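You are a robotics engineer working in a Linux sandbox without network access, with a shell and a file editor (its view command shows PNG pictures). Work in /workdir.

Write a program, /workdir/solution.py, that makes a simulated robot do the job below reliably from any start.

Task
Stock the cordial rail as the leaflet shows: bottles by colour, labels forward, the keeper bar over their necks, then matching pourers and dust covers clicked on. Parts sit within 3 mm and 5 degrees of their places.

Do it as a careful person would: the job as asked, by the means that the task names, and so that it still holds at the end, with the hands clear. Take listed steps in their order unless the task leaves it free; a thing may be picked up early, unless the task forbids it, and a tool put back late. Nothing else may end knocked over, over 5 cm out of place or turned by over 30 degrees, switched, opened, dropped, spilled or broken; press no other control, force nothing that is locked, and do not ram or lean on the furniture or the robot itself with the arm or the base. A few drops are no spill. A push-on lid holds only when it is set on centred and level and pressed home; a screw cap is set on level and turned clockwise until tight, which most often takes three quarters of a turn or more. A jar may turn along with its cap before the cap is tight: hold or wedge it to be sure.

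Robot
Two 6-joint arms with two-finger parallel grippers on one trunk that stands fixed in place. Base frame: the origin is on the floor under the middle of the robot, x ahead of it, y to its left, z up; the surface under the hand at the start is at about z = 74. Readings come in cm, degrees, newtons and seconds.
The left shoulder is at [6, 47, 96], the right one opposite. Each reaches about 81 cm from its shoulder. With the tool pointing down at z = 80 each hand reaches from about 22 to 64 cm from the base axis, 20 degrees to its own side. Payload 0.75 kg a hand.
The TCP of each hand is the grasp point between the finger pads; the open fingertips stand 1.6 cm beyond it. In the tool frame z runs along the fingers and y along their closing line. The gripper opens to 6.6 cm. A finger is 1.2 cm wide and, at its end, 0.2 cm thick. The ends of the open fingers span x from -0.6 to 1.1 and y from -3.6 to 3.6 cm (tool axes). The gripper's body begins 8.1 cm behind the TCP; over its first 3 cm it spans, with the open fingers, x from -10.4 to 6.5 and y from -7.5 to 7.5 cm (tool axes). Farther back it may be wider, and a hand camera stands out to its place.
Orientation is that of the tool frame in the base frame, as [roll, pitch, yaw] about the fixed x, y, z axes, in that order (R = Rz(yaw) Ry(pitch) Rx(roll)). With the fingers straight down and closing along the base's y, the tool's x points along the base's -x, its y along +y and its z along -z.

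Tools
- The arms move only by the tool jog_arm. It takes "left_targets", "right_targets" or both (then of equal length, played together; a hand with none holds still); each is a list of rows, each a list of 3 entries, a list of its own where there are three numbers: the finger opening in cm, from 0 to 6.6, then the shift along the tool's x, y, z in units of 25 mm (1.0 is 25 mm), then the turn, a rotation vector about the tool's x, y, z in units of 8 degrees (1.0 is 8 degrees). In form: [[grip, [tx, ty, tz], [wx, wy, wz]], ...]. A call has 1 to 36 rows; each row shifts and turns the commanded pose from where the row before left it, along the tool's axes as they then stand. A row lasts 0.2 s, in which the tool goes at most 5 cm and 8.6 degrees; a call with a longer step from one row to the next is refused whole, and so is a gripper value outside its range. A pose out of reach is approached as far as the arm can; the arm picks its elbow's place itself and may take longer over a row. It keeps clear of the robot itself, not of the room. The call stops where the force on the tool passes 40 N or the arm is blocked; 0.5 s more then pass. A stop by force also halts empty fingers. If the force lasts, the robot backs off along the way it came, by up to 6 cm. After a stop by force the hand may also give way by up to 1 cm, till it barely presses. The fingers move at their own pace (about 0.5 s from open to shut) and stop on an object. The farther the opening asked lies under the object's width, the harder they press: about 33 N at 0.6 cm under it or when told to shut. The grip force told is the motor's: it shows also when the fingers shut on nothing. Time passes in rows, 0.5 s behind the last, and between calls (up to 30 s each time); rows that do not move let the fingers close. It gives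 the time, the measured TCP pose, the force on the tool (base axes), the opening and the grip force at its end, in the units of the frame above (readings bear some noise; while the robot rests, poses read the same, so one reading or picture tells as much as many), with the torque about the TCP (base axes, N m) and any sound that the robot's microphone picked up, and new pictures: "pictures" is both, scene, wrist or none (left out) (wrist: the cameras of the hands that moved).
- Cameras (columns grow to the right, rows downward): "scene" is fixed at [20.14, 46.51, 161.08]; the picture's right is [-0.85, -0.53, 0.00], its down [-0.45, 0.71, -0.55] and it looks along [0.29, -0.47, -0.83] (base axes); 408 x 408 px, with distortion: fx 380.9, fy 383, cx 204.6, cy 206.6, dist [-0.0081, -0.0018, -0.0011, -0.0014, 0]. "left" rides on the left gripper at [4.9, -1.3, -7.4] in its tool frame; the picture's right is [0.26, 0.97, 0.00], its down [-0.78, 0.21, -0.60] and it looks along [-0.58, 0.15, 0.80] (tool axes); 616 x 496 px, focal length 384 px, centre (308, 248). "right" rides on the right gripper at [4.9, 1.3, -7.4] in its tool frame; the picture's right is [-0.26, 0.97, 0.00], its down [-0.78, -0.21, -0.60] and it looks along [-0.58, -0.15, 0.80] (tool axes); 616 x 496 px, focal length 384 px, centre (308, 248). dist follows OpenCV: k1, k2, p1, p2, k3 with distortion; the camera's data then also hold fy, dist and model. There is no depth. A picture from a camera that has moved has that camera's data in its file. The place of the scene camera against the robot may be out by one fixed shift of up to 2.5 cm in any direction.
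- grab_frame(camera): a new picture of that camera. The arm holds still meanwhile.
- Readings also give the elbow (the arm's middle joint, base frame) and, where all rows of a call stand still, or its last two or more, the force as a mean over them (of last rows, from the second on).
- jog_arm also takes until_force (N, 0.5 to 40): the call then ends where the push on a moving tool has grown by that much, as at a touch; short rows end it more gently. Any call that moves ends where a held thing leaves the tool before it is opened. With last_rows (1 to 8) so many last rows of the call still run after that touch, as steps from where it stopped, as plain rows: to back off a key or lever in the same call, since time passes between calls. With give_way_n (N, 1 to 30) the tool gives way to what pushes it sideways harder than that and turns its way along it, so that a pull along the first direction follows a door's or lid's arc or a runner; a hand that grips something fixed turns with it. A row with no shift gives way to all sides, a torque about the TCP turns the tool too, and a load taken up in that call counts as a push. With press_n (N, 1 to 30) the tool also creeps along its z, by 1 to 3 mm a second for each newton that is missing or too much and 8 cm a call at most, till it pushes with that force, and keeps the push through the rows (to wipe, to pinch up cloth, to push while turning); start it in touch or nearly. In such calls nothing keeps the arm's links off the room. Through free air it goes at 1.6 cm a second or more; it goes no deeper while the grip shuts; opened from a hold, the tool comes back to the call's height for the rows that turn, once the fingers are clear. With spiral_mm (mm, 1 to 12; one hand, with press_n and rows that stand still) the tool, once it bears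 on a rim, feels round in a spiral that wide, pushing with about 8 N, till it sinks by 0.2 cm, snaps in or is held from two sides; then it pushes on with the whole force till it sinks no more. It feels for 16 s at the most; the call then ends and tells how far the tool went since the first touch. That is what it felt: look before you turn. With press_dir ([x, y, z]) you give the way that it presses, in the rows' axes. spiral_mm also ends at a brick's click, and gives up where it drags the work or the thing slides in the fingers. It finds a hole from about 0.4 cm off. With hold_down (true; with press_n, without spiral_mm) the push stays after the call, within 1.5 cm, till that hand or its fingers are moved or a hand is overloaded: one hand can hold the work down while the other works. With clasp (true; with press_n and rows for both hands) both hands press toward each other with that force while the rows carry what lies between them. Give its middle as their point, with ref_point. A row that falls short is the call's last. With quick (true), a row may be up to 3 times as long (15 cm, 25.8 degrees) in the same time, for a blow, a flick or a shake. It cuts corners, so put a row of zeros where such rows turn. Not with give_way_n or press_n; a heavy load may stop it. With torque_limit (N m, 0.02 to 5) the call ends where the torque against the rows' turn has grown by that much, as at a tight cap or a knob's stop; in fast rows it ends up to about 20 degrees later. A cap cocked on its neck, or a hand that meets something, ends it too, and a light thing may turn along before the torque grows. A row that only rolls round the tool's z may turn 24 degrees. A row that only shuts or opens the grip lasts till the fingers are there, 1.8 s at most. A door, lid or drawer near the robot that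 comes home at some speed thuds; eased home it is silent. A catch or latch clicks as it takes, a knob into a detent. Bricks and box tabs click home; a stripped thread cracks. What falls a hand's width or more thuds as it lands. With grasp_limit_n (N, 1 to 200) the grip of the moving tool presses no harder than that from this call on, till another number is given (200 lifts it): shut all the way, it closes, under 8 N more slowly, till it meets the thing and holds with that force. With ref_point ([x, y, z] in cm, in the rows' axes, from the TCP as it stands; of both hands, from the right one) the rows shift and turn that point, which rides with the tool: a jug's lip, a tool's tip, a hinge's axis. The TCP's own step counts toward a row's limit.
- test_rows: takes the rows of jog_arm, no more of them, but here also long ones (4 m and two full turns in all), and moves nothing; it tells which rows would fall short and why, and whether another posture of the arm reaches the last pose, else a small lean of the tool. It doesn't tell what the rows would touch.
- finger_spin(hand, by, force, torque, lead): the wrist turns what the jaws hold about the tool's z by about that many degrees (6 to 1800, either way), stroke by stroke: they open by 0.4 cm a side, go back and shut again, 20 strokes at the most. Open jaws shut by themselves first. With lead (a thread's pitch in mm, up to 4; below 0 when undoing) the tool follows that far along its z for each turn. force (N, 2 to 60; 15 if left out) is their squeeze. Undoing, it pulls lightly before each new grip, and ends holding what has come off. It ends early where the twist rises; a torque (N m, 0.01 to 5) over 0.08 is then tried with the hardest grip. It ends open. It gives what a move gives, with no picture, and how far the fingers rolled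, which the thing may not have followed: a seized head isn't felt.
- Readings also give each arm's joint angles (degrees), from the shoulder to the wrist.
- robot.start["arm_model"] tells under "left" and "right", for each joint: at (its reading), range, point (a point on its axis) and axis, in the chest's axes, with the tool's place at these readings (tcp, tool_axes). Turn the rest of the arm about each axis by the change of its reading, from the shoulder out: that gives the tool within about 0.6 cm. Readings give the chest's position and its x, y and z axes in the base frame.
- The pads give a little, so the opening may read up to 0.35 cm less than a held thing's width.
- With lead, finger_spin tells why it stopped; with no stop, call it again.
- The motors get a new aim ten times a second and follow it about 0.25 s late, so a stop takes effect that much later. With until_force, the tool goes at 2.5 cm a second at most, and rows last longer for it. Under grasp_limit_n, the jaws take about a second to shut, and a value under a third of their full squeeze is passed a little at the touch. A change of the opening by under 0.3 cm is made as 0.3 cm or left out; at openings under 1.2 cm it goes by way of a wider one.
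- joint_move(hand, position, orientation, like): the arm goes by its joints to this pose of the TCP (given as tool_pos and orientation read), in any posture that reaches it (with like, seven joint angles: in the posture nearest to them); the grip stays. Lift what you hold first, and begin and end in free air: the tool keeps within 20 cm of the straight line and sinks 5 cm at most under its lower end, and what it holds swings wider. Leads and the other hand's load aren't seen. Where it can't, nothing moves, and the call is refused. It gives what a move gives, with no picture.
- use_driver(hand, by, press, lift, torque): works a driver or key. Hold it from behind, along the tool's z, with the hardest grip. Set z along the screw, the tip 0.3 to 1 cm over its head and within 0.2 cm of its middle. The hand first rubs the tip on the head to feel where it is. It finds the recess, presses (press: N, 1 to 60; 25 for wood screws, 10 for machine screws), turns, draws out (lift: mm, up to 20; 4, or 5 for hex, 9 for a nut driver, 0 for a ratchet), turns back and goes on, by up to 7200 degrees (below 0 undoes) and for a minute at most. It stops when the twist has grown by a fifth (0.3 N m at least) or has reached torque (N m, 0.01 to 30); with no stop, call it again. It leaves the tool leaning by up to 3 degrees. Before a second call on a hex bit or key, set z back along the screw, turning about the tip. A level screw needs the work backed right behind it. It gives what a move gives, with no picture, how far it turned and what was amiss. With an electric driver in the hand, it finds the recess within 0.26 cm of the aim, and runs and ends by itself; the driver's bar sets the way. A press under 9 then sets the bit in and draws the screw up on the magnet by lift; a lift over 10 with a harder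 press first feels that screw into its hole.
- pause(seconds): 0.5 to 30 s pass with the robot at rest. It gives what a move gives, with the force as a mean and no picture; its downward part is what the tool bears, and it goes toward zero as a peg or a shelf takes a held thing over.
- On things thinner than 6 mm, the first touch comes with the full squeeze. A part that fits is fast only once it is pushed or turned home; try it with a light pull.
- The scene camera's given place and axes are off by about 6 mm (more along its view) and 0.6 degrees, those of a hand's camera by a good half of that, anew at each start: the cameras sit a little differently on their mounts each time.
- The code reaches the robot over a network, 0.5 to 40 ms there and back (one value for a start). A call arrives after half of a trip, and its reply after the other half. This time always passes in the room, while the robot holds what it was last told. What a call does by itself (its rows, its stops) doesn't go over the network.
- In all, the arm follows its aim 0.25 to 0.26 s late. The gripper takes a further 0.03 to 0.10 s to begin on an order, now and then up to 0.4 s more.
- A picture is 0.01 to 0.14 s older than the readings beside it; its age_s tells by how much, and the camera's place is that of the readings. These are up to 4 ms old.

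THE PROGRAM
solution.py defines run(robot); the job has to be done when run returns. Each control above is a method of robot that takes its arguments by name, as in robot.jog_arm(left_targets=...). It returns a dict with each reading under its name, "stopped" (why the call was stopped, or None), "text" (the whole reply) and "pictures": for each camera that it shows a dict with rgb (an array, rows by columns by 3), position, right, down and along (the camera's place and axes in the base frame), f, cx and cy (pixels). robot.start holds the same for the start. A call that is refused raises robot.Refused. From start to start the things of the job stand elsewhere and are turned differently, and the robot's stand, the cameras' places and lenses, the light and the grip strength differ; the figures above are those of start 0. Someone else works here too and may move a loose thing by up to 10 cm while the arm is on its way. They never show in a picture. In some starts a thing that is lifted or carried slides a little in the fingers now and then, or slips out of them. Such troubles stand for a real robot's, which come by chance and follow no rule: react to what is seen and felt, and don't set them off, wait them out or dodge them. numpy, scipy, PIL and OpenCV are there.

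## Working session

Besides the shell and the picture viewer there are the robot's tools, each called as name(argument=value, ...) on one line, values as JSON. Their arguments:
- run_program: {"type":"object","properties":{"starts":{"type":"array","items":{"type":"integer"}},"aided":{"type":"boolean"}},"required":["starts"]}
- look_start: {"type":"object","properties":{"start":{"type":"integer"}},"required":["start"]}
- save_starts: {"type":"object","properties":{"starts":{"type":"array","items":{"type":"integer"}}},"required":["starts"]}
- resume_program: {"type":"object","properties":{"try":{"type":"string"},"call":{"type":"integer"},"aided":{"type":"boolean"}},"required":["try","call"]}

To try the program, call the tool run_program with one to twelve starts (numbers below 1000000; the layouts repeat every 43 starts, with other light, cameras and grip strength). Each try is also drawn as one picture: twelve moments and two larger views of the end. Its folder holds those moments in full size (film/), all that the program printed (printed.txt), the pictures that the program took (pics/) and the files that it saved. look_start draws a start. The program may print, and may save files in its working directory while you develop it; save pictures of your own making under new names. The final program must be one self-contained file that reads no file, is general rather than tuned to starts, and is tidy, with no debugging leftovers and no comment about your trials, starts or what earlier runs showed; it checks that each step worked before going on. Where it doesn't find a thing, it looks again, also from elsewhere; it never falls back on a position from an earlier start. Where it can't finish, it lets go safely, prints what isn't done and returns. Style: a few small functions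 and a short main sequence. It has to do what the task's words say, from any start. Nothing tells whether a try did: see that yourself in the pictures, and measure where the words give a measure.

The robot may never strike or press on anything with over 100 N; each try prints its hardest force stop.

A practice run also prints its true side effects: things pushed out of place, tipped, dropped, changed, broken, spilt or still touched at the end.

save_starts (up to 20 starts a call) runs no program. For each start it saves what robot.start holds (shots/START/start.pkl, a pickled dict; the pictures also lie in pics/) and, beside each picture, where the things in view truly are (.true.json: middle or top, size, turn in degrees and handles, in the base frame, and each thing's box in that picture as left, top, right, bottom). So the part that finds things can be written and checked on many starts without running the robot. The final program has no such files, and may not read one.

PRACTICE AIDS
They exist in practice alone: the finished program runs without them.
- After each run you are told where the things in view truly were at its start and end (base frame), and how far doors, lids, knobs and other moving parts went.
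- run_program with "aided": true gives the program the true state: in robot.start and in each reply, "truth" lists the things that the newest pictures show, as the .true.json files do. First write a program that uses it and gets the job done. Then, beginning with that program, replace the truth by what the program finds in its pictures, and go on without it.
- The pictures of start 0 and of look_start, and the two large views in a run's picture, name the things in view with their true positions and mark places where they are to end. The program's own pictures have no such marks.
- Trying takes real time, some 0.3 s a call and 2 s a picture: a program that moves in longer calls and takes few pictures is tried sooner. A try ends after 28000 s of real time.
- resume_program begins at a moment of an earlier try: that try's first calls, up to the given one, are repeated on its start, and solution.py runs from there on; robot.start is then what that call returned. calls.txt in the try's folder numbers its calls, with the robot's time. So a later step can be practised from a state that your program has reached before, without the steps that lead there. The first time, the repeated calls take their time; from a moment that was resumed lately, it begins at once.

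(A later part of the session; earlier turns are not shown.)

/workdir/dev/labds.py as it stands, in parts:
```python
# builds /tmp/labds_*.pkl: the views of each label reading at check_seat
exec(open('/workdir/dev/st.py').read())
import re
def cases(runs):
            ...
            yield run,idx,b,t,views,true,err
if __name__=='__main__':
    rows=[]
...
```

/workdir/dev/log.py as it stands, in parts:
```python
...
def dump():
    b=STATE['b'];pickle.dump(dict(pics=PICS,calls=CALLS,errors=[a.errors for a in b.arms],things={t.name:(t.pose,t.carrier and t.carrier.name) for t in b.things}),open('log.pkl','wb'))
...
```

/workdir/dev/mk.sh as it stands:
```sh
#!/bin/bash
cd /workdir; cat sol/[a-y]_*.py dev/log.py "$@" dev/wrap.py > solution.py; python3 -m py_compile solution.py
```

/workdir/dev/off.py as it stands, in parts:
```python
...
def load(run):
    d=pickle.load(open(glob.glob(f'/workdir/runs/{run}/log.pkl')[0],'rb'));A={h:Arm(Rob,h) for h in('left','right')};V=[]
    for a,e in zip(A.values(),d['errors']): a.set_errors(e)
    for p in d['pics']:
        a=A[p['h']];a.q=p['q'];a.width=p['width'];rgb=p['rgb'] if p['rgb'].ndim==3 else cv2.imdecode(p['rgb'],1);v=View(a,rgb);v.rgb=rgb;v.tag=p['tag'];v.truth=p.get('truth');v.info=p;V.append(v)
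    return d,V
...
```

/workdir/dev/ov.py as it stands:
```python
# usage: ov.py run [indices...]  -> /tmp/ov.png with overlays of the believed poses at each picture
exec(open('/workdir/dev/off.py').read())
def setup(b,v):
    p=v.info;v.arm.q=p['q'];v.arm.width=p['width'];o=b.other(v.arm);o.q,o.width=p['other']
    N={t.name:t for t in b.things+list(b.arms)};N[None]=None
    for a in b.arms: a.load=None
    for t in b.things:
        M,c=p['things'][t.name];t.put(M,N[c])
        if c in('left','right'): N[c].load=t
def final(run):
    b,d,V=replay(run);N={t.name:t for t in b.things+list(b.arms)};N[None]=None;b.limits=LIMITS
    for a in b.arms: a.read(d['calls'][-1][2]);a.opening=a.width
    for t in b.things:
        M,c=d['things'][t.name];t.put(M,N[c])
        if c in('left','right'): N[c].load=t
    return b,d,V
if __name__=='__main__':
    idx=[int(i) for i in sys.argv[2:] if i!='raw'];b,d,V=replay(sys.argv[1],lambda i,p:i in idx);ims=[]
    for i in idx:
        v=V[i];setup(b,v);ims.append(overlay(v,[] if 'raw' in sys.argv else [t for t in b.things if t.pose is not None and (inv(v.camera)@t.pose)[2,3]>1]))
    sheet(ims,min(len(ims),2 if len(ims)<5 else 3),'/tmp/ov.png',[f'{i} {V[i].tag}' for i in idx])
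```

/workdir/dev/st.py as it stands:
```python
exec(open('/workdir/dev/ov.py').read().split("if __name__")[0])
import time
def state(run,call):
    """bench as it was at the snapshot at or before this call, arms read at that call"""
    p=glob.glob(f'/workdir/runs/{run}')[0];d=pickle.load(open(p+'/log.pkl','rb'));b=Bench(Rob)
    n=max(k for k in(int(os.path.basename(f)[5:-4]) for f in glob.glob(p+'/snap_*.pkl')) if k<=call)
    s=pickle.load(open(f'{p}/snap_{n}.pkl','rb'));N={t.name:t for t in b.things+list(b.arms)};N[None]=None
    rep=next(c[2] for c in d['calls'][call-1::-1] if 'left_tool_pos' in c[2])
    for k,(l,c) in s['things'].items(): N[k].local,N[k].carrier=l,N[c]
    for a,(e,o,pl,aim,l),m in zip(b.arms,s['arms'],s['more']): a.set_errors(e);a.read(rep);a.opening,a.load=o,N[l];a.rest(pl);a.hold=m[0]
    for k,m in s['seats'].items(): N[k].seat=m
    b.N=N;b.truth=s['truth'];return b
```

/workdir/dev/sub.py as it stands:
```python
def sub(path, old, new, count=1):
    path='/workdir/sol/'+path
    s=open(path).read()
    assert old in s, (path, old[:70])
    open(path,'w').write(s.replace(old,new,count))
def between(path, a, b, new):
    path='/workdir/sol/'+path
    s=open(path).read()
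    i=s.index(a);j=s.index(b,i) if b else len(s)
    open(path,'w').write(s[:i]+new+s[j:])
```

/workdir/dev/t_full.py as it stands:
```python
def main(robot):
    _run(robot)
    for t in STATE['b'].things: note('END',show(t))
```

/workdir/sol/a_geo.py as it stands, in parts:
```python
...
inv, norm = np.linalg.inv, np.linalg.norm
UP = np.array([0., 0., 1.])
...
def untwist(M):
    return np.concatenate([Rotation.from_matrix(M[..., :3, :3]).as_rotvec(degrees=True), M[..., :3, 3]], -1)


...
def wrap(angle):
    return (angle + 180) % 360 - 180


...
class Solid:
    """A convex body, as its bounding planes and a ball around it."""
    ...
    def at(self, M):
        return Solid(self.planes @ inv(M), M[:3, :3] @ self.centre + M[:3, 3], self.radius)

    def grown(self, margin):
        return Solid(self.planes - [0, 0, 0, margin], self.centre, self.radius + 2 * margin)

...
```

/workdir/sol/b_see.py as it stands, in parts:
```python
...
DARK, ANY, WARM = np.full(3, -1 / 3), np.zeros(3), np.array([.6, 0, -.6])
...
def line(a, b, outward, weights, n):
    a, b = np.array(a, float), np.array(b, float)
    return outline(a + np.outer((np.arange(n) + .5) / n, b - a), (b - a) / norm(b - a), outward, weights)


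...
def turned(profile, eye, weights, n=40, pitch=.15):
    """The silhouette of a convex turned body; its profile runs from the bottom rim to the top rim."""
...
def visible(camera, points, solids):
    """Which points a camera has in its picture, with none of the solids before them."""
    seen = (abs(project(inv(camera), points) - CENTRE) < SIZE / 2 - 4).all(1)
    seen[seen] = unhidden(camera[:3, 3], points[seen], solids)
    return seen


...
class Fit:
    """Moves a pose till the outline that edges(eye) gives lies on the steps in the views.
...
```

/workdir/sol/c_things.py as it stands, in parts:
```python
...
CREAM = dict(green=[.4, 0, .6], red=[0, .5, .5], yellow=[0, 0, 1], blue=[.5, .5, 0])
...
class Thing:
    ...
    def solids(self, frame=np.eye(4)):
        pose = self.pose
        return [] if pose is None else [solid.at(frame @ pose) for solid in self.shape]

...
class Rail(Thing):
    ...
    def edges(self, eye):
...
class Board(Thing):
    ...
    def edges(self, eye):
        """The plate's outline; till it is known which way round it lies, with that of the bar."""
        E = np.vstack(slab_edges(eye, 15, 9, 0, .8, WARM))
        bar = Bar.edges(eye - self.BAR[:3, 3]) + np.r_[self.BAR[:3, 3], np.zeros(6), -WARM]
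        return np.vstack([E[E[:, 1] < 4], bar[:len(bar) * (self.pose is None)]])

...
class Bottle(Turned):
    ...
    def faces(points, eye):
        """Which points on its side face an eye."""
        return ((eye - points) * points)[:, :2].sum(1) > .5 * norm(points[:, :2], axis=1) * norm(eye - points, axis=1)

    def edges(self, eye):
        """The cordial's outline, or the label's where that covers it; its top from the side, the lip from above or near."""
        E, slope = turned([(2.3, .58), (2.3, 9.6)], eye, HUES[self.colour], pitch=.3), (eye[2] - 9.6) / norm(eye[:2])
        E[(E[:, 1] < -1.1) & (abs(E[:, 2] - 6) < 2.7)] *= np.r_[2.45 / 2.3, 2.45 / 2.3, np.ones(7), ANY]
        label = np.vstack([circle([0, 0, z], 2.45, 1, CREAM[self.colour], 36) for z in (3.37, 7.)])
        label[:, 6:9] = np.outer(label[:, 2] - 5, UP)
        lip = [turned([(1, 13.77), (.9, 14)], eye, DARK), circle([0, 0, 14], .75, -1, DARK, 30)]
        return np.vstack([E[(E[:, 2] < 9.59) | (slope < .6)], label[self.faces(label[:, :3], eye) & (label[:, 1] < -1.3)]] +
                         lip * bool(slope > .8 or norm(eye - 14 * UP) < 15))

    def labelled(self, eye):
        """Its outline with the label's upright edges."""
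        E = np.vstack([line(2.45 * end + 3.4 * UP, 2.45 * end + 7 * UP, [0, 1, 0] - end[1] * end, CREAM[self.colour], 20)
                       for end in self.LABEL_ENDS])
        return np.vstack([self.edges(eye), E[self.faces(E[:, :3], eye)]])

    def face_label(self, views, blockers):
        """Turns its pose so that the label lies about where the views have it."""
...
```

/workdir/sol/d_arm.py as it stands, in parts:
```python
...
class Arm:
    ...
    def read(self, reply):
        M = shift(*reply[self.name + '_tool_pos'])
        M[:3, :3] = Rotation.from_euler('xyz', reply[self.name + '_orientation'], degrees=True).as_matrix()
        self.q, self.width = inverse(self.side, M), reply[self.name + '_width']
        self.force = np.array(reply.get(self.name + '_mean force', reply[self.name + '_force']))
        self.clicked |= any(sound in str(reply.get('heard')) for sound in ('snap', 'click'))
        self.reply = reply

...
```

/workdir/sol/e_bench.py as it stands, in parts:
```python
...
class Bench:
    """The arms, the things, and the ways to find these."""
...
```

```bash
cd /workdir; cat > /tmp/t5.py <<'E'
exec(open('/workdir/dev/labds.py').read().split("if __name__=='__main__':\n    rows")[0])
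out=[]
for run,idx,b,t,views,true,err in cases(sys.argv[2:]):
    blockers=[s.grown(.4) for s in b.solids(t)];t.face_label(views,blockers)
    S=lambda L:[(s.planes,s.centre,s.radius) for s in L]
    out.append((run,idx,t.colour,t.pose,true,S(blockers),[(v.image.astype(np.float16),v.camera,S([f.at(v.tool) for f in v.fingers]+v.blockers)) for v in views]))
pickle.dump(out,open(sys.argv[1],'wb'));print(len(out))
E
(python3 /tmp/t5.py /tmp/lb_a.pkl '038_*' & python3 /tmp/t5.py /tmp/lb_b.pkl '040_*' & wait); python3 /tmp/t5.py /tmp/lb_c.pkl '037_*'
cat > /tmp/lb.py <<'E'
exec(open('/workdir/dev/st.py').read())
import collections
class V0:
    def __init__(s,im,cam,S): s.image=im.astype(np.float32);s.camera=cam;s.S=[Solid(*x) for x in S]
    def sees(s,p,bl=()): return visible(s.camera,p,s.S+list(bl))
D=sum((pickle.load(open(f,'rb')) for f in sorted(glob.glob('/tmp/lb_*.pkl'))),[])
D=[(r,i,c,p,t,[Solid(*x) for x in S],[V0(*v) for v in vs]) for r,i,c,p,t,S,vs in D]
b=Bench(Rob);B={t.colour:t for t in b.bottles}
def table(edges=None,spread=[.3,.3,8,.3,.3,.2]):
    rows=[]
    for k,(run,idx,col,pose,true,S,vs) in enumerate(D):
        t=B[col]
        for i,v in zip(idx,vs):
            f=Fit([v],(lambda eye:edges(t,eye)) if edges else t.labelled,pose,spread,7,S);eye=(inv(f.pose)@v.camera)[:3,3]
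            rows.append((k,i,list(B).index(col),wrap(untwist(f.pose)[2]-true),f.doubt[2]**-2,np.degrees(np.arctan2(eye[0],-eye[1])),np.degrees(np.arctan2(eye[2]-5,norm(eye[:2]))),norm(eye-5*UP),f.bias,f.share))
    return np.array(rows)
def report(A,detail=True):
    k,i,c,err,w,az,el,dist,bias,share=A.T;w=w*np.interp(np.cos(np.radians(abs(az)-60)),[.72,.95],[.1,1]);m=(w>2)&(abs(err)<8)
    if detail:
        for ci,col in enumerate(B): print(col,*[f'{s:+d}: n{(q:=m&(c==ci)&(np.sign(az)==s)).sum()} {err[q].mean():.2f}±{err[q].std():.2f}' for s in(-1,1)])
        for lo,hi in((20,35),(35,45),(45,60),(60,75),(75,100)): print(lo,hi,*[f'{s:+d}: n{(q:=m&(abs(az)>lo)&(abs(az)<hi)&(np.sign(az)==s)).sum()} {err[q].mean():.2f}±{err[q].std():.2f}' for s in(-1,1)])
    E=[np.average(err[q],weights=w[q]**2) for j in set(k) if (w*(w>2))[(q:=k==j)].sum()>5];E=np.array(E);E=E[abs(E)<10]
    print('views',m.sum(),np.sqrt(np.mean(err[m]**2)).round(2),'cases',len(E),np.sqrt(np.mean(E**2)).round(2),np.sort(abs(E))[-6:].round(1))
if __name__=='__main__': report(table())
E
python3 /tmp/lb.py 2>/dev/null
```

```text
62
61
58
green -1: n39 -0.01±0.77 +1: n26 -0.75±0.69
red -1: n28 0.28±0.74 +1: n24 -0.31±0.84
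yellow -1: n30 0.76±0.72 +1: n24 -0.45±0.69
blue -1: n35 -0.02±0.83 +1: n28 -0.10±0.46
20 35 -1: n21 0.78±0.90 +1: n11 -1.01±0.82
35 45 -1: n27 0.47±0.75 +1: n17 -0.25±0.69
45 60 -1: n36 0.13±0.72 +1: n31 -0.46±0.63
60 75 -1: n41 -0.11±0.78 +1: n29 -0.13±0.59
75 100 -1: n7 -0.03±0.53 +1: n13 -0.33±0.43
views 234 0.84 cases 136 0.8 [1.6 1.7 1.8 2.1 2.2 2.8]
```

```bash
cd /workdir; cat > /tmp/lb2.py <<'E'
exec(open('/tmp/lb.py').read().split("if __name__=='__main__': report")[0])
def mk(RL,RQ,A,lip=True):
    ENDS=np.array([[-np.sin(np.radians(A)),-np.cos(np.radians(A)),0],[np.sin(np.radians(A)),-np.cos(np.radians(A)),0]])
    def edges(self,eye):
        E=self.edges(eye);r=norm(E[:,:2],axis=1);E[:,:2]*=np.where(r>2.4,RL/2.45,np.where(r>2.2,RQ/2.3,1))[:,None]
        L=np.vstack([line(RL*end+3.5*UP,RL*end+6.9*UP,[0,1,0]-end[1]*end,CREAM[self.colour],20) for end in ENDS])
        return np.vstack([E,L[self.faces(L[:,:3],eye)]])
    return edges
for a in eval(sys.argv[1]):
    print(a,end=' ');report(table(mk(*a)),False)
E
(python3 /tmp/lb2.py '[(2.45,2.3,60),(2.42,2.3,60),(2.45,2.33,60),(2.42,2.33,60)]' > /tmp/o1 2>/dev/null & python3 /tmp/lb2.py '[(2.45,2.3,59.6),(2.42,2.3,59.6),(2.45,2.33,59.6),(2.45,2.27,60)]' >/tmp/o2 2>/dev/null; wait; cat /tmp/o1 /tmp/o2)
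```

```text
(2.45, 2.3, 60) views 234 0.84 cases 136 0.8 [1.6 1.7 1.8 2.1 2.2 2.8]
(2.42, 2.3, 60) views 229 0.82 cases 130 0.76 [1.5 1.5 1.7 2.  2.1 2.8]
(2.45, 2.33, 60) views 234 0.75 cases 137 0.69 [1.3 1.4 1.4 1.8 1.9 2.4]
(2.42, 2.33, 60) views 229 0.87 cases 130 0.76 [1.6 1.6 1.6 1.6 1.7 2.7]bash: 12292 Killed                     python3 /tmp/lb2.py '[(2.45,2.3,59.6),(2.42,2.3,59.6),(2.45,2.33,59.6),(2.45,2.27,60)]' > /tmp/o2 2> /dev/null
```

```bash
cd /workdir; python3 /tmp/lb2.py '[(2.45,2.35,60),(2.45,2.33,59.7),(2.46,2.34,60)]' 2>/dev/null; cat > /tmp/e4.py <<'E'
exec(open('/workdir/dev/sub.py').read())
sub('c_things.py','turned([(2.3, .58), (2.3, 9.6)]','turned([(2.33, .58), (2.33, 9.6)]')
sub('c_things.py','np.r_[2.45 / 2.3, 2.45 / 2.3, np.ones(7), ANY]','np.r_[2.45 / 2.33, 2.45 / 2.33, np.ones(7), ANY]')
sub('c_things.py','2.45 * end + 3.4 * UP, 2.45 * end + 7 * UP','2.45 * end + 3.5 * UP, 2.45 * end + 6.9 * UP')
E
python3 /tmp/e4.py; python3 /tmp/hb.py | tail -9; rm /tmp/hb_*.pkl; bash dev/mk.sh dev/trace.py dev/t_full.py
```

```text
(2.45, 2.35, 60) views 234 0.76 cases 135 0.68 [1.5 1.6 1.6 1.6 1.7 2.1]
(2.45, 2.33, 59.7) views 232 0.79 cases 137 0.71 [1.6 1.6 1.6 1.6 2.1 2.2]
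(2.46, 2.34, 60) views 236 0.8 cases 139 0.7 [1.4 1.4 1.5 1.5 1.9 2.5]
side blue 74 [-0.05 -0.03 -0.01  0.    0.03] ok 0.56 n 44.0
side green 69 [-0.   -0.    0.    0.02  0.03] ok 0.63 n 47.0
side red 58 [-0.    0.    0.    0.02  0.03] ok 0.85 n 46.0
side yellow 56 [-0.    0.    0.    0.03  0.03] ok 0.87 n 45.0
top blue 74 [-0.11 -0.05 -0.01  0.06  0.17] ok 0.85 n 21.0
top green 69 [-0.21 -0.08 -0.    0.03  0.06] ok 0.93 n 20.0
top red 58 [-0.15 -0.05 -0.01  0.07  0.15] ok 0.94 n 20.0
top yellow 55 [-0.19 -0.04  0.    0.03  0.12] ok 0.98 n 20.0
[0.31 0.42 0.48 0.55 0.65 0.74]
```

run_program(starts=[37,38,39,40,41,42,43,72,78,77,46,52], aided=true)

```text
start 37: the program ran to its end; ended at 2030 s after 1335 calls; force stops 0; side effects: none; picture: runs/042_start37/film.png
truly, at the start (base frame, cm): cordial rail middle [49.0, 22.4, 81.1], turned 41.0 degrees; keeper bar middle [46.4, -4.5, 76.2], turned -2.0 degrees; apple cordial bottle middle [39.3, 50.8, 81.8], turned -90.0 degrees; cherry cordial bottle middle [48.3, 42.3, 81.8], turned -90.0 degrees; lemon cordial bottle middle [48.3, 50.7, 81.8], turned -90.0 degrees; blueberry cordial bottle middle [39.3, 42.4, 81.8], turned -90.0 degrees; green pourer middle [49.1, -11.1, 78.3], turned -92.0 degrees; green dust cover middle [38.6, -16.3, 75.5], turned 146.0 degrees; red pourer middle [32.8, -12.5, 76.1], turned -117.0 degrees; red dust cover middle [58.6, -18.8, 75.5], turned 57.0 degrees; yellow pourer middle [60.8, -13.7, 75.3], turned 96.0 degrees; yellow dust cover middle [42.9, -17.1, 76.9], turned -92.0 degrees; blue pourer middle [43.1, -10.9, 78.3], turned -92.0 degrees; blue dust cover middle [48.9, -17.3, 76.9], turned -92.0 degrees; pourer board middle [46.1, -11.0,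 75.4], turned -92.0 degrees; bottle board middle [43.8, 46.5, 74.6], turned -90.0 degrees
truly, at the end (base frame, cm): cordial rail middle [49.0, 22.4, 81.1], turned 41.0 degrees; keeper bar middle [49.1, 22.4, 87.0], turned 41.0 degrees; apple cordial bottle middle [42.1, 16.3, 81.8], turned 43.0 degrees; cherry cordial bottle middle [46.8, 20.4, 81.8], turned 42.0 degrees; lemon cordial bottle middle [51.5, 24.4, 81.8], turned 40.0 degrees; blueberry cordial bottle middle [56.0, 28.4, 81.8], turned 45.0 degrees; green pourer middle [42.1, 16.3, 90.3], turned -78.0 degrees; green dust cover middle [42.1, 16.3, 92.1], turned -67.0 degrees; red pourer middle [46.8, 20.4, 90.3], turned -69.0 degrees; red dust cover middle [46.8, 20.4, 92.1], turned 40.0 degrees; yellow pourer middle [51.5, 24.4, 90.3], turned 109.0 degrees; yellow dust cover middle [51.5, 24.4, 92.1], turned 174.0 degrees; blue pourer middle [56.0, 28.4, 90.3], turned 141.0 degrees; blue dust cover middle [56.0, 28.4, 92.1], turned 44.0 degrees; bottle board middle [43.8, 46.5, 74.6], turned -90.0 degrees; sugar tin middle [53.5, -41.0, 74.9], turned -90.0 degrees
[148] FAIL check_seat the blue bottle does not sit right
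[453] FAIL check_seat the green bottle does not sit right
[929] FAIL insert the blue pourer did not go in
[1335] END blue dust cover [55.65 28.25 92.18] yaw 5.0 tilt 0.0 truth ([56.0, 28.4, 92.1], 44.0, 0)
[1335] real 2539 cpu 169 pics 168

start 38: the program ran to its end; ended at 1526 s after 974 calls; force stops 0; side effects: none; picture: runs/042_start38/film.png
truly, at the start (base frame, cm): cordial rail middle [46.9, 14.9, 81.1], turned 29.0 degrees; keeper bar middle [47.2, -8.0, 76.2], turned -8.0 degrees; apple cordial bottle middle [40.0, 43.2, 81.8], turned -101.0 degrees; cherry cordial bottle middle [47.2, 33.2, 81.8], turned -101.0 degrees; lemon cordial bottle middle [48.8, 41.5, 81.8], turned -101.0 degrees; blueberry cordial bottle middle [38.3, 35.0, 81.8], turned -101.0 degrees; green pourer middle [49.2, -14.9, 78.3], turned -98.0 degrees; green dust cover middle [39.8, -18.6, 75.5], turned 62.0 degrees; red pourer middle [29.0, -13.5, 75.3], turned -122.0 degrees; red dust cover middle [55.7, -20.2, 75.5], turned 1.0 degrees; yellow pourer middle [55.1, -15.7, 78.3], turned -98.0 degrees; yellow dust cover middle [42.4, -20.2, 76.9], turned -98.0 degrees; blue pourer middle [43.3, -14.0, 78.3], turned -98.0 degrees; blue dust cover middle [51.5, -19.3, 75.5], turned 72.0 degrees; pourer board middle [46.2, -14.5, 75.4], turned -98.0 degrees; bottle board middle [43.6, 38.2, 74.6], turned -101.0 degrees
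truly, at the end (base frame, cm): cordial rail middle [46.9, 14.9, 81.1], turned 29.0 degrees; keeper bar middle [47.0, 14.9, 87.0], turned -151.0 degrees; apple cordial bottle middle [38.8, 10.4, 81.8], turned 28.0 degrees; cherry cordial bottle middle [44.3, 13.3, 81.8], turned 28.0 degrees; lemon cordial bottle middle [49.7, 16.4, 81.8], turned 30.0 degrees; blueberry cordial bottle middle [55.1, 19.2, 81.8], turned 30.0 degrees; blue dust cover middle [55.1, 19.2, 92.1], turned -37.0 degrees; bottle board middle [43.6, 38.2, 74.6], turned -101.0 degrees; sugar tin middle [53.5, -51.0, 74.9], turned -90.0 degrees; pourer board middle [46.1, -14.2, 75.4], turned -99.0 degrees

[974] END blue dust cover [54.74 19.84 92.18] yaw 164.7 tilt 0.0 truth ([55.1, 19.2, 92.1], -37.0, 0)
[974] real 1930 cpu 144 pics 140

start 39: the program ran to its end; ended at 2395 s after 1076 calls; force stops 0; side effects: none; picture: runs/042_start39/film.png
truly, at the start (base frame, cm): cordial rail middle [52.5, 9.8, 81.1], turned 163.0 degrees; keeper bar middle [50.3, -9.5, 76.2], turned 1.0 degrees; apple cordial bottle middle [42.6, 42.8, 81.8], turned -82.0 degrees; cherry cordial bottle middle [52.7, 35.8, 81.8], turned -82.0 degrees; lemon cordial bottle middle [51.5, 44.1, 81.8], turned -82.0 degrees; blueberry cordial bottle middle [43.8, 34.5, 81.8], turned -82.0 degrees; green pourer middle [53.4, -15.9, 78.3], turned -89.0 degrees; green dust cover middle [36.9, -20.6, 75.5], turned 157.0 degrees; red pourer middle [36.6, -16.3, 76.1], turned 136.0 degrees; red dust cover middle [67.1, -24.4, 74.7], turned 1.0 degrees; yellow pourer middle [64.8, -14.8, 76.1], turned 126.0 degrees; yellow dust cover middle [47.5, -22.2, 76.9], turned -89.0 degrees; blue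 pourer middle [47.4, -16.0, 78.3], turned -89.0 degrees; blue dust cover middle [54.9, -20.4, 75.5], turned 96.0 degrees; pourer board middle [50.4, -16.0, 75.4], turned -89.0 degrees; bottle board middle [47.6, 39.3, 74.6], turned -82.0 degrees
truly, at the end (base frame, cm): cordial rail middle [52.5, 9.8, 81.1], turned 163.0 degrees; keeper bar middle [52.5, 9.8, 87.0], turned 163.0 degrees; apple cordial bottle middle [61.3, 7.1, 81.8], turned 163.0 degrees; cherry cordial bottle middle [55.3, 8.9, 81.8], turned 165.0 degrees; lemon cordial bottle middle [49.5, 10.7, 81.8], turned 163.0 degrees; blueberry cordial bottle middle [43.6, 12.7, 81.8], turned 165.0 degrees; green pourer middle [53.4, -15.9, 78.3], turned -89.0 degrees; green dust cover middle [36.9, -20.6, 75.5], turned 157.0 degrees; red pourer middle [36.6, -16.3, 76.1], turned 136.0 degrees; red dust cover middle [67.1, -24.4, 74.7], turned 1.0 degrees; yellow pourer middle [64.8, -14.8, 76.1], turned 126.0 degrees; yellow dust cover middle [47.5, -22.2, 76.9], turned -89.0 degrees; blue pourer middle [47.4, -16.0, 78.3], turned -89.0 degrees; blue dust cover middle [54.9, -20.4, 75.5], turned 96.0 degrees; bottle board middle [47.6, 39.3, 74.6], turned -82.0 degrees; sugar tin middle [58.5, -46.0, 74.9], turned -90.0 degrees
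[112] FAIL carry something is in the way of the green bottle
[176] FAIL check_seat the green bottle does not sit right
[502] FAIL hand_over the right arm stopped: stopped in row 1 (right hand): the held thing left the tool; the commanded pose is now the measured one
[593] FAIL check_seat the keeper bar does not sit right
[887] FAIL locate the keeper bar was not found
[920] FAIL locate the keeper bar was not found
[950] FAIL locate the keeper bar was not found
[986] FAIL locate the keeper bar was not found
[1013] FAIL locate the keeper bar was not found
[1044] FAIL locate the keeper bar was not found
[1075] FAIL locate the keeper bar was not found
[1076] END blue dust cover [ 54.7  -20.17  75.45] yaw -161.0 tilt 94.0 truth ([54.9, -20.4, 75.5], 96.0, 93)
[1076] real 2481 cpu 269 pics 299

start 40: the program ran to its end; ended at 1855 s after 1224 calls; force stops 0; side effects: none; picture: runs/042_start40/film.png
truly, at the start (base frame, cm): cordial rail middle [47.7, 10.7, 81.1], turned 34.0 degrees; keeper bar middle [44.4, -13.4, 76.2], turned 11.0 degrees; apple cordial bottle middle [41.0, 43.0, 81.8], turned -80.0 degrees; cherry cordial bottle middle [51.3, 36.2, 81.8], turned -80.0 degrees; lemon cordial bottle middle [49.9, 44.5, 81.8], turned -80.0 degrees; blueberry cordial bottle middle [42.5, 34.7, 81.8], turned -80.0 degrees; green pourer middle [48.6, -19.2, 78.3], turned -79.0 degrees; green dust cover middle [33.7, -27.7, 75.5], turned -98.0 degrees; red pourer middle [36.8, -21.5, 78.3], turned -79.0 degrees; red dust cover middle [55.7, -24.2, 76.9], turned -79.0 degrees; yellow pourer middle [63.0, -19.4, 75.3], turned -46.0 degrees; yellow dust cover middle [43.9, -26.4, 76.9], turned -79.0 degrees; blue pourer middle [42.7, -20.4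, 78.3], turned -79.0 degrees; blue dust cover middle [49.8, -25.3, 76.9], turned -79.0 degrees; pourer board middle [45.7, -19.8, 75.4], turned -79.0 degrees; sugar tin middle [53.5, -51.0, 74.9], turned -90.0 degrees
truly, at the end (base frame, cm): cordial rail middle [47.7, 10.7, 81.1], turned 34.0 degrees; keeper bar middle [47.7, 10.8, 87.0], turned 34.0 degrees; apple cordial bottle middle [40.0, 5.6, 81.8], turned 36.0 degrees; cherry cordial bottle middle [45.2, 9.0, 81.8], turned 34.0 degrees; lemon cordial bottle middle [50.3, 12.4, 81.8], turned 35.0 degrees; blueberry cordial bottle middle [55.4, 16.0, 81.8], turned 35.0 degrees; green pourer middle [40.0, 5.6, 90.3], turned -101.0 degrees; green dust cover middle [40.0, 5.6, 92.1], turned -136.0 degrees; red pourer middle [45.2, 9.0, 90.3], turned -169.0 degrees; red dust cover middle [45.2, 9.0, 92.1], turned -103.0 degrees; yellow pourer middle [50.3, 12.4, 90.3], turned 59.0 degrees; yellow dust cover middle [50.3, 12.4, 92.1], turned -124.0 degrees; blue pourer middle [55.4, 16.0, 90.3], turned -33.0 degrees; blue dust cover middle [55.4, 16.0, 92.1], turned 118.0 degrees; bottle board middle [46.2, 39.6, 74.6], turned -80.0 degrees; sugar tin middle [53.5, -51.0, 74.9], turned -90.0 degrees
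[141] FAIL check_seat the blue bottle does not sit right
[460] FAIL check_seat the green bottle does not sit right
[1224] END blue dust cover [55.   16.16 92.18] yaw -15.6 tilt 0.0 truth ([55.4, 16.0, 92.1], 118.0, 0)
[1224] real 2309 cpu 166 pics 169

start 41: the program ran to its end; ended at 1663 s after 1078 calls; force stops 0; side effects: none; picture: runs/042_start41/film.png
truly, at the start (base frame, cm): cordial rail middle [51.8, 4.9, 81.1], turned -113.0 degrees; keeper bar middle [50.5, -15.5, 76.2], turned 0.0 degrees; apple cordial bottle middle [46.8, 36.7, 81.8], turned -89.0 degrees; cherry cordial bottle middle [55.9, 28.5, 81.8], turned -89.0 degrees; lemon cordial bottle middle [55.8, 36.9, 81.8], turned -89.0 degrees; blueberry cordial bottle middle [46.9, 28.3, 81.8], turned -89.0 degrees; green pourer middle [53.5, -22.0, 78.3], turned -90.0 degrees; green dust cover middle [37.9, -27.6, 75.5], turned 147.0 degrees; red pourer middle [38.3, -19.3, 76.1], turned 77.0 degrees; red dust cover middle [61.6, -30.6, 75.4], turned 16.0 degrees; yellow pourer middle [59.5, -22.0, 78.3], turned -90.0 degrees; yellow dust cover middle [50.4, -26.3, 75.5], turned -172.0 degrees; blue pourer middle [46.0, -24.8, 76.1], turned 93.0 degrees; blue dust cover middle [53.5, -28.2, 76.9], turned -90.0 degrees; pourer board middle [50.5, -22.0, 75.4], turned -90.0 degrees
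truly, at the end (base frame, cm): cordial rail middle [51.8, 4.9, 81.1], turned -113.0 degrees; keeper bar middle [51.9, 4.9, 87.0], turned 67.0 degrees; apple cordial bottle middle [55.5, 13.3, 81.8], turned -113.0 degrees; cherry cordial bottle middle [53.0, 7.6, 81.8], turned -112.0 degrees; lemon cordial bottle middle [50.5, 2.0, 81.8], turned -114.0 degrees; blueberry cordial bottle middle [48.1, -3.6, 81.8], turned -113.0 degrees; green pourer middle [55.5, 13.3, 90.3], turned -159.0 degrees; green dust cover middle [55.5, 13.3, 92.1], turned 97.0 degrees; red pourer middle [53.0, 7.6, 90.3], turned 48.0 degrees; red dust cover middle [53.0, 7.6, 92.1], turned -1.0 degrees; yellow pourer middle [50.5, 2.0, 90.3], turned -42.0 degrees; yellow dust cover middle [50.5, 2.0, 92.1], turned -7.0 degrees; blue pourer middle [48.1, -3.6, 90.3], turned -109.0 degrees; blue dust cover middle [48.1, -3.6, 92.1], turned 21.0 degrees; bottle board middle [51.4, 32.6, 74.6], turned -89.0 degrees; sugar tin middle [58.5, -51.0, 74.9], turned -90.0 degrees
[72] FAIL pick the blue bottle is not where it was
[1078] END blue dust cover [47.47 -3.47 92.18] yaw -169.7 tilt 0.0 truth ([48.1, -3.6, 92.1], 21.0, 0)
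[1078] real 2078 cpu 147 pics 150

start 42: the program ran to its end; ended at 1961 s after 1295 calls; force stops 0; side effects: none; picture: runs/042_start42/film.png
truly, at the start (base frame, cm): cordial rail middle [46.3, -5.7, 81.1], turned -5.0 degrees; keeper bar middle [45.0, -15.2, 76.2], turned 2.0 degrees; apple cordial bottle middle [42.6, 40.5, 81.8], turned -107.0 degrees; cherry cordial bottle middle [48.7, 29.8, 81.8], turned -107.0 degrees; lemon cordial bottle middle [51.2, 37.8, 81.8], turned -107.0 degrees; blueberry cordial bottle middle [40.1, 32.5, 81.8], turned -107.0 degrees; green pourer middle [48.2, -21.6, 78.3], turned -88.0 degrees; green dust cover middle [36.4, -28.2, 76.9], turned -88.0 degrees; red pourer middle [25.6, -26.5, 75.3], turned 174.0 degrees; red dust cover middle [59.9, -27.4, 75.5], turned -11.0 degrees; yellow pourer middle [58.7, -20.4, 76.1], turned 23.0 degrees; yellow dust cover middle [42.4, -28.0, 76.9], turned -88.0 degrees; blue pourer middle [42.2, -21.8, 78.3], turned -88.0 degrees; blue dust cover middle [48.4, -27.8, 76.9], turned -88.0 degrees; pourer board middle [45.2, -21.7, 75.4], turned -88.0 degrees; bottle board middle [45.6, 35.2, 74.6], turned -107.0 degrees
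truly, at the end (base frame, cm): cordial rail middle [46.3, -5.7, 81.1], turned -5.0 degrees; keeper bar middle [46.4, -5.7, 87.0], turned -5.0 degrees; apple cordial bottle middle [37.1, -4.9, 81.8], turned -4.0 degrees; cherry cordial bottle middle [43.3, -5.4, 81.8], turned -3.0 degrees; lemon cordial bottle middle [49.5, -6.0, 81.8], turned -5.0 degrees; blueberry cordial bottle middle [55.6, -6.4, 81.8], turned -3.0 degrees; green pourer middle [37.1, -4.9, 90.3], turned -42.0 degrees; green dust cover middle [37.1, -4.9, 92.1], turned -155.0 degrees; red pourer middle [43.3, -5.4, 90.3], turned 67.0 degrees; red dust cover middle [43.3, -5.4, 92.1], turned 104.0 degrees; yellow pourer middle [49.5, -6.0, 90.3], turned 12.0 degrees; yellow dust cover middle [49.5, -6.0, 92.1], turned -163.0 degrees; blue pourer middle [55.6, -6.4, 90.3], turned 4.0 degrees; blue dust cover middle [55.6, -6.4, 92.1], turned 20.0 degrees; bottle board middle [45.6, 35.1, 74.6], turned -107.0 degrees; sugar tin middle [53.5, -51.0, 74.9], turned -90.0 degrees
[135] FAIL check_seat the blue bottle does not sit right
[218] FAIL check_seat the blue bottle does not sit right
[302] FAIL check_seat the blue bottle does not sit right
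[334] FAIL carry something is in the way of the yellow bottle
[469] FAIL check_seat the red bottle does not sit right
[1295] END blue dust cover [55.63 -6.42 92.18] yaw 120.4 tilt 0.0 truth ([55.6, -6.4, 92.1], 20.0, 0)
[1295] real 2411 cpu 165 pics 174

start 43: the program ran to its end; ended at 2273 s after 1497 calls; force stops 0; side effects: none; picture: runs/042_start43/film.png
truly, at the start (base frame, cm): cordial rail middle [46.6, 8.4, 81.1], turned 27.0 degrees; keeper bar middle [44.9, -12.8, 76.2], turned -5.0 degrees; apple cordial bottle middle [41.6, 39.7, 81.8], turned -82.0 degrees; cherry cordial bottle middle [51.7, 32.7, 81.8], turned -82.0 degrees; lemon cordial bottle middle [50.5, 41.0, 81.8], turned -82.0 degrees; blueberry cordial bottle middle [42.8, 31.4, 81.8], turned -82.0 degrees; green pourer middle [47.3, -19.5, 78.3], turned -95.0 degrees; green dust cover middle [38.5, -23.8, 75.5], turned 140.0 degrees; red pourer middle [35.3, -18.4, 78.3], turned -95.0 degrees; red dust cover middle [65.9, -24.7, 74.7], turned 26.0 degrees; yellow pourer middle [53.2, -20.1, 78.3], turned -95.0 degrees; yellow dust cover middle [43.6, -25.0, 75.5], turned -2.0 degrees; blue pourer middle [41.3, -19.0, 78.3], turned -95.0 degrees; blue dust cover middle [46.7, -25.7, 76.9], turned -95.0 degrees; pourer board middle [44.3, -19.2, 75.4], turned -95.0 degrees; bottle board middle [46.6, 36.2, 74.6], turned -82.0 degrees
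truly, at the end (base frame, cm): cordial rail middle [46.6, 8.4, 81.1], turned 27.0 degrees; keeper bar middle [46.6, 8.4, 87.0], turned 27.0 degrees; apple cordial bottle middle [38.3, 4.0, 81.8], turned 27.0 degrees; cherry cordial bottle middle [43.9, 6.8, 81.8], turned 26.0 degrees; lemon cordial bottle middle [49.3, 9.8, 81.8], turned 29.0 degrees; blueberry cordial bottle middle [54.9, 12.5, 81.8], turned 28.0 degrees; green pourer middle [38.3, 4.0, 90.3], turned 164.0 degrees; green dust cover middle [38.3, 4.0, 92.1], turned -120.0 degrees; red pourer middle [43.9, 6.8, 90.3], turned 107.0 degrees; red dust cover middle [43.9, 6.8, 92.1], turned -67.0 degrees; yellow pourer middle [49.3, 9.8, 90.3], turned 123.0 degrees; yellow dust cover middle [49.3, 9.8, 92.1], turned -17.0 degrees; blue pourer middle [54.9, 12.5, 90.3], turned -179.0 degrees; blue dust cover middle [54.9, 12.5, 92.1], turned -77.0 degrees; bottle board middle [46.6, 36.2, 74.6], turned -82.0 degrees; sugar tin middle [53.5, -51.0, 74.9], turned -90.0 degrees
[215] FAIL check_seat the yellow bottle does not sit right
[270] FAIL insert the yellow bottle did not go in
[411] FAIL check_seat the red bottle does not sit right
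[499] FAIL check_seat the red bottle does not sit right
[666] FAIL check_seat the green bottle does not sit right
[1497] END blue dust cover [55.27 12.54 92.18] yaw 105.3 tilt 0.0 truth ([54.9, 12.5, 92.1], -77.0, 0)
[1497] real 2868 cpu 184 pics 198

start 72: the program ran to its end; ended at 1824 s after 1174 calls; force stops 0; side effects: none; picture: runs/042_start72/film.png
truly, at the start (base frame, cm): cordial rail middle [47.7, 10.7, 81.1], turned 112.0 degrees; keeper bar middle [43.7, -12.9, 76.2], turned -9.0 degrees; apple cordial bottle middle [37.6, 42.2, 81.8], turned -73.0 degrees; cherry cordial bottle middle [48.7, 36.8, 81.8], turned -73.0 degrees; lemon cordial bottle middle [46.3, 44.8, 81.8], turned -73.0 degrees; blueberry cordial bottle middle [40.1, 34.2, 81.8], turned -73.0 degrees; green pourer middle [45.7, -19.8, 78.3], turned -99.0 degrees; green dust cover middle [32.9, -24.0, 76.9], turned -99.0 degrees; red pourer middle [33.8, -17.9, 78.3], turned -99.0 degrees; red dust cover middle [54.5, -24.4, 75.5], turned -17.0 degrees; yellow pourer middle [62.9, -25.1, 75.3], turned 177.0 degrees; yellow dust cover middle [37.1, -23.2, 75.5], turned 1.0 degrees; blue pourer middle [39.8, -18.8, 78.3], turned -99.0 degrees; blue dust cover middle [44.7, -25.9, 76.9], turned -99.0 degrees; pourer board middle [42.7, -19.3, 75.4], turned -99.0 degrees; bottle board middle [43.2, 39.5, 74.6], turned -73.0 degrees
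truly, at the end (base frame, cm): cordial rail middle [39.1, 12.5, 81.1], turned 112.0 degrees; keeper bar middle [39.1, 12.6, 87.0], turned 112.0 degrees; apple cordial bottle middle [42.5, 4.0, 81.8], turned 111.0 degrees; cherry cordial bottle middle [40.2, 9.7, 81.8], turned 112.0 degrees; lemon cordial bottle middle [37.9, 15.3, 81.8], turned 114.0 degrees; blueberry cordial bottle middle [35.6, 21.1, 81.8], turned 112.0 degrees; green pourer middle [42.5, 4.0, 90.3], turned 69.0 degrees; green dust cover middle [42.5, 4.0, 92.1], turned 177.0 degrees; red pourer middle [40.2, 9.7, 90.3], turned -152.0 degrees; red dust cover middle [40.2, 9.7, 92.1], turned -160.0 degrees; yellow pourer middle [37.9, 15.3, 90.3], turned -108.0 degrees; yellow dust cover middle [37.9, 15.3, 92.1], turned -172.0 degrees; blue pourer middle [35.6, 21.1, 90.3], turned -20.0 degrees; blue dust cover middle [35.6, 21.1, 92.1], turned -179.0 degrees; bottle board middle [43.2, 39.5, 74.6], turned -73.0 degrees; sugar tin middle [53.5, -51.0, 74.9], turned -90.0 degrees
[46] MOVED cordial rail [47.7, 10.7, 81.1] [39.1, 12.5, 81.1] 112.0 112.0 0 [array([ 36.1 ,  42.21, 108.27]), array([ 39.47,  -4.5 , 100.47])]
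[56] FAIL explore the sightings of the rail do not agree
[345] FAIL check_seat the yellow bottle does not sit right
[495] FAIL check_seat the blue bottle does not sit right
[1174] END blue dust cover [34.95 21.19 92.18] yaw 108.4 tilt 0.0 truth ([35.6, 21.1, 92.1], -179.0, 0)
[1174] real 2191 cpu 171 pics 180

start 78: the program ran to its end; ended at 1615 s after 1068 calls; force stops 0; side effects: none; picture: runs/042_start78/film.png
truly, at the start (base frame, cm): cordial rail middle [51.9, 9.1, 81.1], turned 29.0 degrees; keeper bar middle [52.4, -15.0, 76.2], turned -4.0 degrees; apple cordial bottle middle [42.7, 36.7, 81.8], turned -62.0 degrees; cherry cordial bottle middle [54.6, 33.5, 81.8], turned -62.0 degrees; lemon cordial bottle middle [50.6, 40.9, 81.8], turned -62.0 degrees; blueberry cordial bottle middle [46.7, 29.3, 81.8], turned -62.0 degrees; green pourer middle [54.8, -21.7, 78.3], turned -94.0 degrees; green dust cover middle [44.1, -25.3, 75.5], turned 151.0 degrees; red pourer middle [36.7, -23.6, 75.8], turned -128.0 degrees; red dust cover middle [57.9, -29.6, 75.5], turned -104.0 degrees; yellow pourer middle [61.4, -26.1, 76.1], turned -116.0 degrees; yellow dust cover middle [48.4, -27.4, 76.9], turned -94.0 degrees; blue pourer middle [48.9, -21.2, 78.3], turned -94.0 degrees; blue dust cover middle [54.4, -27.9, 76.9], turned -94.0 degrees; pourer board middle [51.9, -21.4, 75.4], turned -94.0 degrees; bottle board middle [48.7, 35.1, 74.6], turned -62.0 degrees
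truly, at the end (base frame, cm): cordial rail middle [51.9, 9.1, 81.1], turned 29.0 degrees; keeper bar middle [51.9, 9.1, 87.0], turned 29.0 degrees; apple cordial bottle middle [43.7, 4.5, 81.8], turned 28.0 degrees; cherry cordial bottle middle [49.1, 7.5, 81.8], turned 28.0 degrees; lemon cordial bottle middle [54.5, 10.5, 81.8], turned 29.0 degrees; blueberry cordial bottle middle [60.0, 13.5, 81.8], turned 29.0 degrees; green pourer middle [43.7, 4.5, 90.3], turned -101.0 degrees; green dust cover middle [43.7, 4.5, 92.1], turned 165.0 degrees; red pourer middle [49.1, 7.5, 90.3], turned -70.0 degrees; red dust cover middle [49.1, 7.5, 92.1], turned -70.0 degrees; yellow pourer middle [54.5, 10.5, 90.3], turned -79.0 degrees; yellow dust cover middle [54.5, 10.5, 92.1], turned 162.0 degrees; blue pourer middle [60.0, 13.5, 90.3], turned 174.0 degrees; blue dust cover middle [60.0, 13.5, 92.1], turned 70.0 degrees; bottle board middle [48.6, 35.1, 74.6], turned -62.0 degrees; sugar tin middle [58.5, -51.0, 74.9], turned -90.0 degrees

[1068] END blue dust cover [59.99 13.93 92.18] yaw 144.3 tilt 0.0 truth ([60.0, 13.5, 92.1], 70.0, 0)
[1068] real 2049 cpu 156 pics 145

start 77: the program ran to its end; ended at 2422 s after 1488 calls; force stops 0; side effects: none; picture: runs/042_start77/film.png
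truly, at the start (base frame, cm): cordial rail middle [52.8, 3.4, 81.1], turned -55.0 degrees; keeper bar middle [50.5, -15.5, 76.2], turned 0.0 degrees; apple cordial bottle middle [44.5, 38.7, 81.8], turned -72.0 degrees; cherry cordial bottle middle [55.6, 33.5, 81.8], turned -72.0 degrees; lemon cordial bottle middle [53.0, 41.5, 81.8], turned -72.0 degrees; blueberry cordial bottle middle [47.1, 30.7, 81.8], turned -72.0 degrees; green pourer middle [53.5, -22.0, 78.3], turned -90.0 degrees; green dust cover middle [44.4, -27.5, 75.5], turned 87.0 degrees; red pourer middle [41.5, -22.0, 78.3], turned -90.0 degrees; red dust cover middle [58.7, -24.8, 75.5], turned -72.0 degrees; yellow pourer middle [68.7, -25.0, 75.3], turned -152.0 degrees; yellow dust cover middle [49.6, -27.1, 75.5], turned 29.0 degrees; blue pourer middle [47.5, -22.0, 78.3], turned -90.0 degrees; blue dust cover middle [54.3, -25.6, 75.5], turned 41.0 degrees; pourer board middle [50.5, -22.0, 75.4], turned -90.0 degrees; bottle board middle [50.1, 36.1, 74.6], turned -72.0 degrees
truly, at the end (base frame, cm): cordial rail middle [52.8, 3.4, 81.1], turned -55.0 degrees; keeper bar middle [52.9, 3.4, 87.0], turned 125.0 degrees; apple cordial bottle middle [47.7, 11.0, 81.8], turned -53.0 degrees; cherry cordial bottle middle [51.1, 6.0, 81.8], turned -55.0 degrees; lemon cordial bottle middle [54.7, 0.9, 81.8], turned -54.0 degrees; blueberry cordial bottle middle [58.1, -4.3, 81.8], turned -56.0 degrees; green pourer middle [47.7, 11.0, 90.3], turned -139.0 degrees; green dust cover middle [47.7, 11.0, 92.1], turned -90.0 degrees; red pourer middle [51.1, 6.0, 90.3], turned -150.0 degrees; red dust cover middle [51.1, 6.0, 92.1], turned -109.0 degrees; yellow pourer middle [54.7,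 0.9, 90.3], turned -143.0 degrees; yellow dust cover middle [54.7, 0.9, 92.1], turned -133.0 degrees; blue pourer middle [58.1, -4.3, 90.3], turned -2.0 degrees; blue dust cover middle [58.1, -4.3, 92.1], turned -151.0 degrees; bottle board middle [50.0, 36.1, 74.6], turned -72.0 degrees; pourer board middle [50.7, -21.9, 75.4], turned -89.0 degrees
[218] FAIL check_seat the yellow bottle does not sit right
[459] FAIL check_seat the green bottle does not sit right
[482] FAIL pick the fingers missed the green bottle
[1488] END blue dust cover [58.63 -4.33 92.18] yaw 3.9 tilt 0.0 truth ([58.1, -4.3, 92.1], -151.0, 0)
[1488] real 2815 cpu 208 pics 284

start 46: the program ran to its end; ended at 1738 s after 1103 calls; force stops 0; side effects: none; picture: runs/042_start46/film.png
truly, at the start (base frame, cm): cordial rail middle [51.9, 4.8, 81.1], turned 92.0 degrees; keeper bar middle [43.6, -15.5, 76.2], turned -1.0 degrees; apple cordial bottle middle [42.8, 36.6, 81.8], turned -96.0 degrees; cherry cordial bottle middle [51.0, 27.3, 81.8], turned -96.0 degrees; lemon cordial bottle middle [51.8, 35.7, 81.8], turned -96.0 degrees; blueberry cordial bottle middle [42.0, 28.2, 81.8], turned -96.0 degrees; green pourer middle [46.5, -22.1, 78.3], turned -91.0 degrees; green dust cover middle [34.5, -28.1, 76.9], turned -91.0 degrees; red pourer middle [30.1, -24.0, 76.1], turned -126.0 degrees; red dust cover middle [56.9, -27.6, 75.5], turned 51.0 degrees; yellow pourer middle [52.5, -22.1, 78.3], turned -91.0 degrees; yellow dust cover middle [40.5, -28.2, 76.9], turned -91.0 degrees; blue pourer middle [40.5, -22.0, 78.3], turned -91.0 degrees; blue dust cover middle [49.4, -26.7, 75.5], turned 171.0 degrees; pourer board middle [43.5, -22.0, 75.4],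 turned -91.0 degrees; sugar tin middle [53.5, -51.0, 74.9], turned -90.0 degrees
truly, at the end (base frame, cm): cordial rail middle [51.9, 4.8, 81.1], turned 92.0 degrees; keeper bar middle [52.0, 4.9, 87.0], turned 92.0 degrees; apple cordial bottle middle [52.4, -4.5, 81.8], turned 93.0 degrees; cherry cordial bottle middle [52.2, 1.7, 81.8], turned 93.0 degrees; lemon cordial bottle middle [51.9, 7.8, 81.8], turned 91.0 degrees; blueberry cordial bottle middle [51.6, 14.0, 81.8], turned 93.0 degrees; green pourer middle [52.4, -4.5, 90.3], turned -148.0 degrees; green dust cover middle [52.4, -4.5, 92.1], turned 38.0 degrees; red dust cover middle [52.2, 1.7, 92.1], turned 165.0 degrees; yellow pourer middle [51.9, 7.8, 90.3], turned -163.0 degrees; yellow dust cover middle [51.9, 7.8, 92.1], turned 33.0 degrees; blue pourer middle [51.6, 14.0, 90.3], turned -170.0 degrees; blue dust cover middle [51.6, 14.0, 92.1], turned -170.0 degrees; bottle board middle [46.9, 32.0, 74.6], turned -96.0 degrees; sugar tin middle [53.5, -51.0, 74.9], turned -90.0 degrees; pourer board middle [43.4, -22.1, 75.4], turned -90.0 degrees
[146] FAIL check_seat the green bottle does not sit right
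[315] FAIL pick the left arm stopped: stopped in row 1 (left hand): the held thing left the tool; the commanded pose is now the measured one
[1103] END blue dust cover [51.42 14.11 92.18] yaw 31.9 tilt 0.0 truth ([51.6, 14.0, 92.1], -170.0, 0)
[1103] real 2152 cpu 152 pics 157

start 52: the program ran to its end; ended at 1712 s after 1136 calls; force stops 0; side effects: none; picture: runs/042_start52/film.png
truly, at the start (base frame, cm): cordial rail middle [48.0, 4.2, 81.1], turned 34.0 degrees; keeper bar middle [44.2, -15.7, 76.2], turned 6.0 degrees; apple cordial bottle middle [40.0, 40.3, 81.8], turned -86.0 degrees; cherry cordial bottle middle [49.5, 32.5, 81.8], turned -86.0 degrees; lemon cordial bottle middle [48.9, 40.9, 81.8], turned -86.0 degrees; blueberry cordial bottle middle [40.6, 31.9, 81.8], turned -86.0 degrees; green pourer middle [47.9, -21.9, 78.3], turned -84.0 degrees; green dust cover middle [29.5, -25.6, 75.2], turned -158.0 degrees; red pourer middle [35.9, -23.1, 78.3], turned -84.0 degrees; red dust cover middle [54.4, -27.4, 76.9], turned -84.0 degrees; yellow pourer middle [53.8, -21.3, 78.3], turned -84.0 degrees; yellow dust cover middle [43.0, -27.3, 75.5], turned 111.0 degrees; blue pourer middle [41.9, -22.5, 78.3], turned -84.0 degrees; blue dust cover middle [48.5, -28.0, 76.9], turned -84.0 degrees; pourer board middle [44.9, -22.2, 75.4], turned -84.0 degrees; bottle board middle [44.7, 36.4, 74.6], turned -86.0 degrees
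truly, at the end (base frame, cm): cordial rail middle [48.0, 4.2, 81.1], turned 34.0 degrees; keeper bar middle [48.0, 4.2, 87.0], turned 34.0 degrees; apple cordial bottle middle [40.4, -1.1, 81.8], turned 33.0 degrees; cherry cordial bottle middle [45.4, 2.4, 81.8], turned 36.0 degrees; lemon cordial bottle middle [50.6, 5.8, 81.8], turned 34.0 degrees; blueberry cordial bottle middle [55.7, 9.4, 81.8], turned 37.0 degrees; green pourer middle [40.4, -1.1, 90.3], turned -149.0 degrees; green dust cover middle [40.4, -1.1, 92.1], turned -163.0 degrees; red pourer middle [45.4, 2.4, 90.3], turned -84.0 degrees; red dust cover middle [45.4, 2.4, 92.1], turned 24.0 degrees; yellow pourer middle [50.6, 5.8, 90.3], turned -35.0 degrees; yellow dust cover middle [50.6, 5.8, 92.1], turned 165.0 degrees; blue pourer middle [55.7, 9.4, 90.3], turned -135.0 degrees; blue dust cover middle [55.7, 9.4, 92.1], turned 117.0 degrees; bottle board middle [44.7, 36.4, 74.6], turned -86.0 degrees; sugar tin middle [53.5, -51.0, 74.9], turned -90.0 degrees

[1136] END blue dust cover [55.63  9.92 92.18] yaw -121.0 tilt 0.0 truth ([55.7, 9.4, 92.1], 117.0, 0)
[1136] real 2173 cpu 148 pics 147
```

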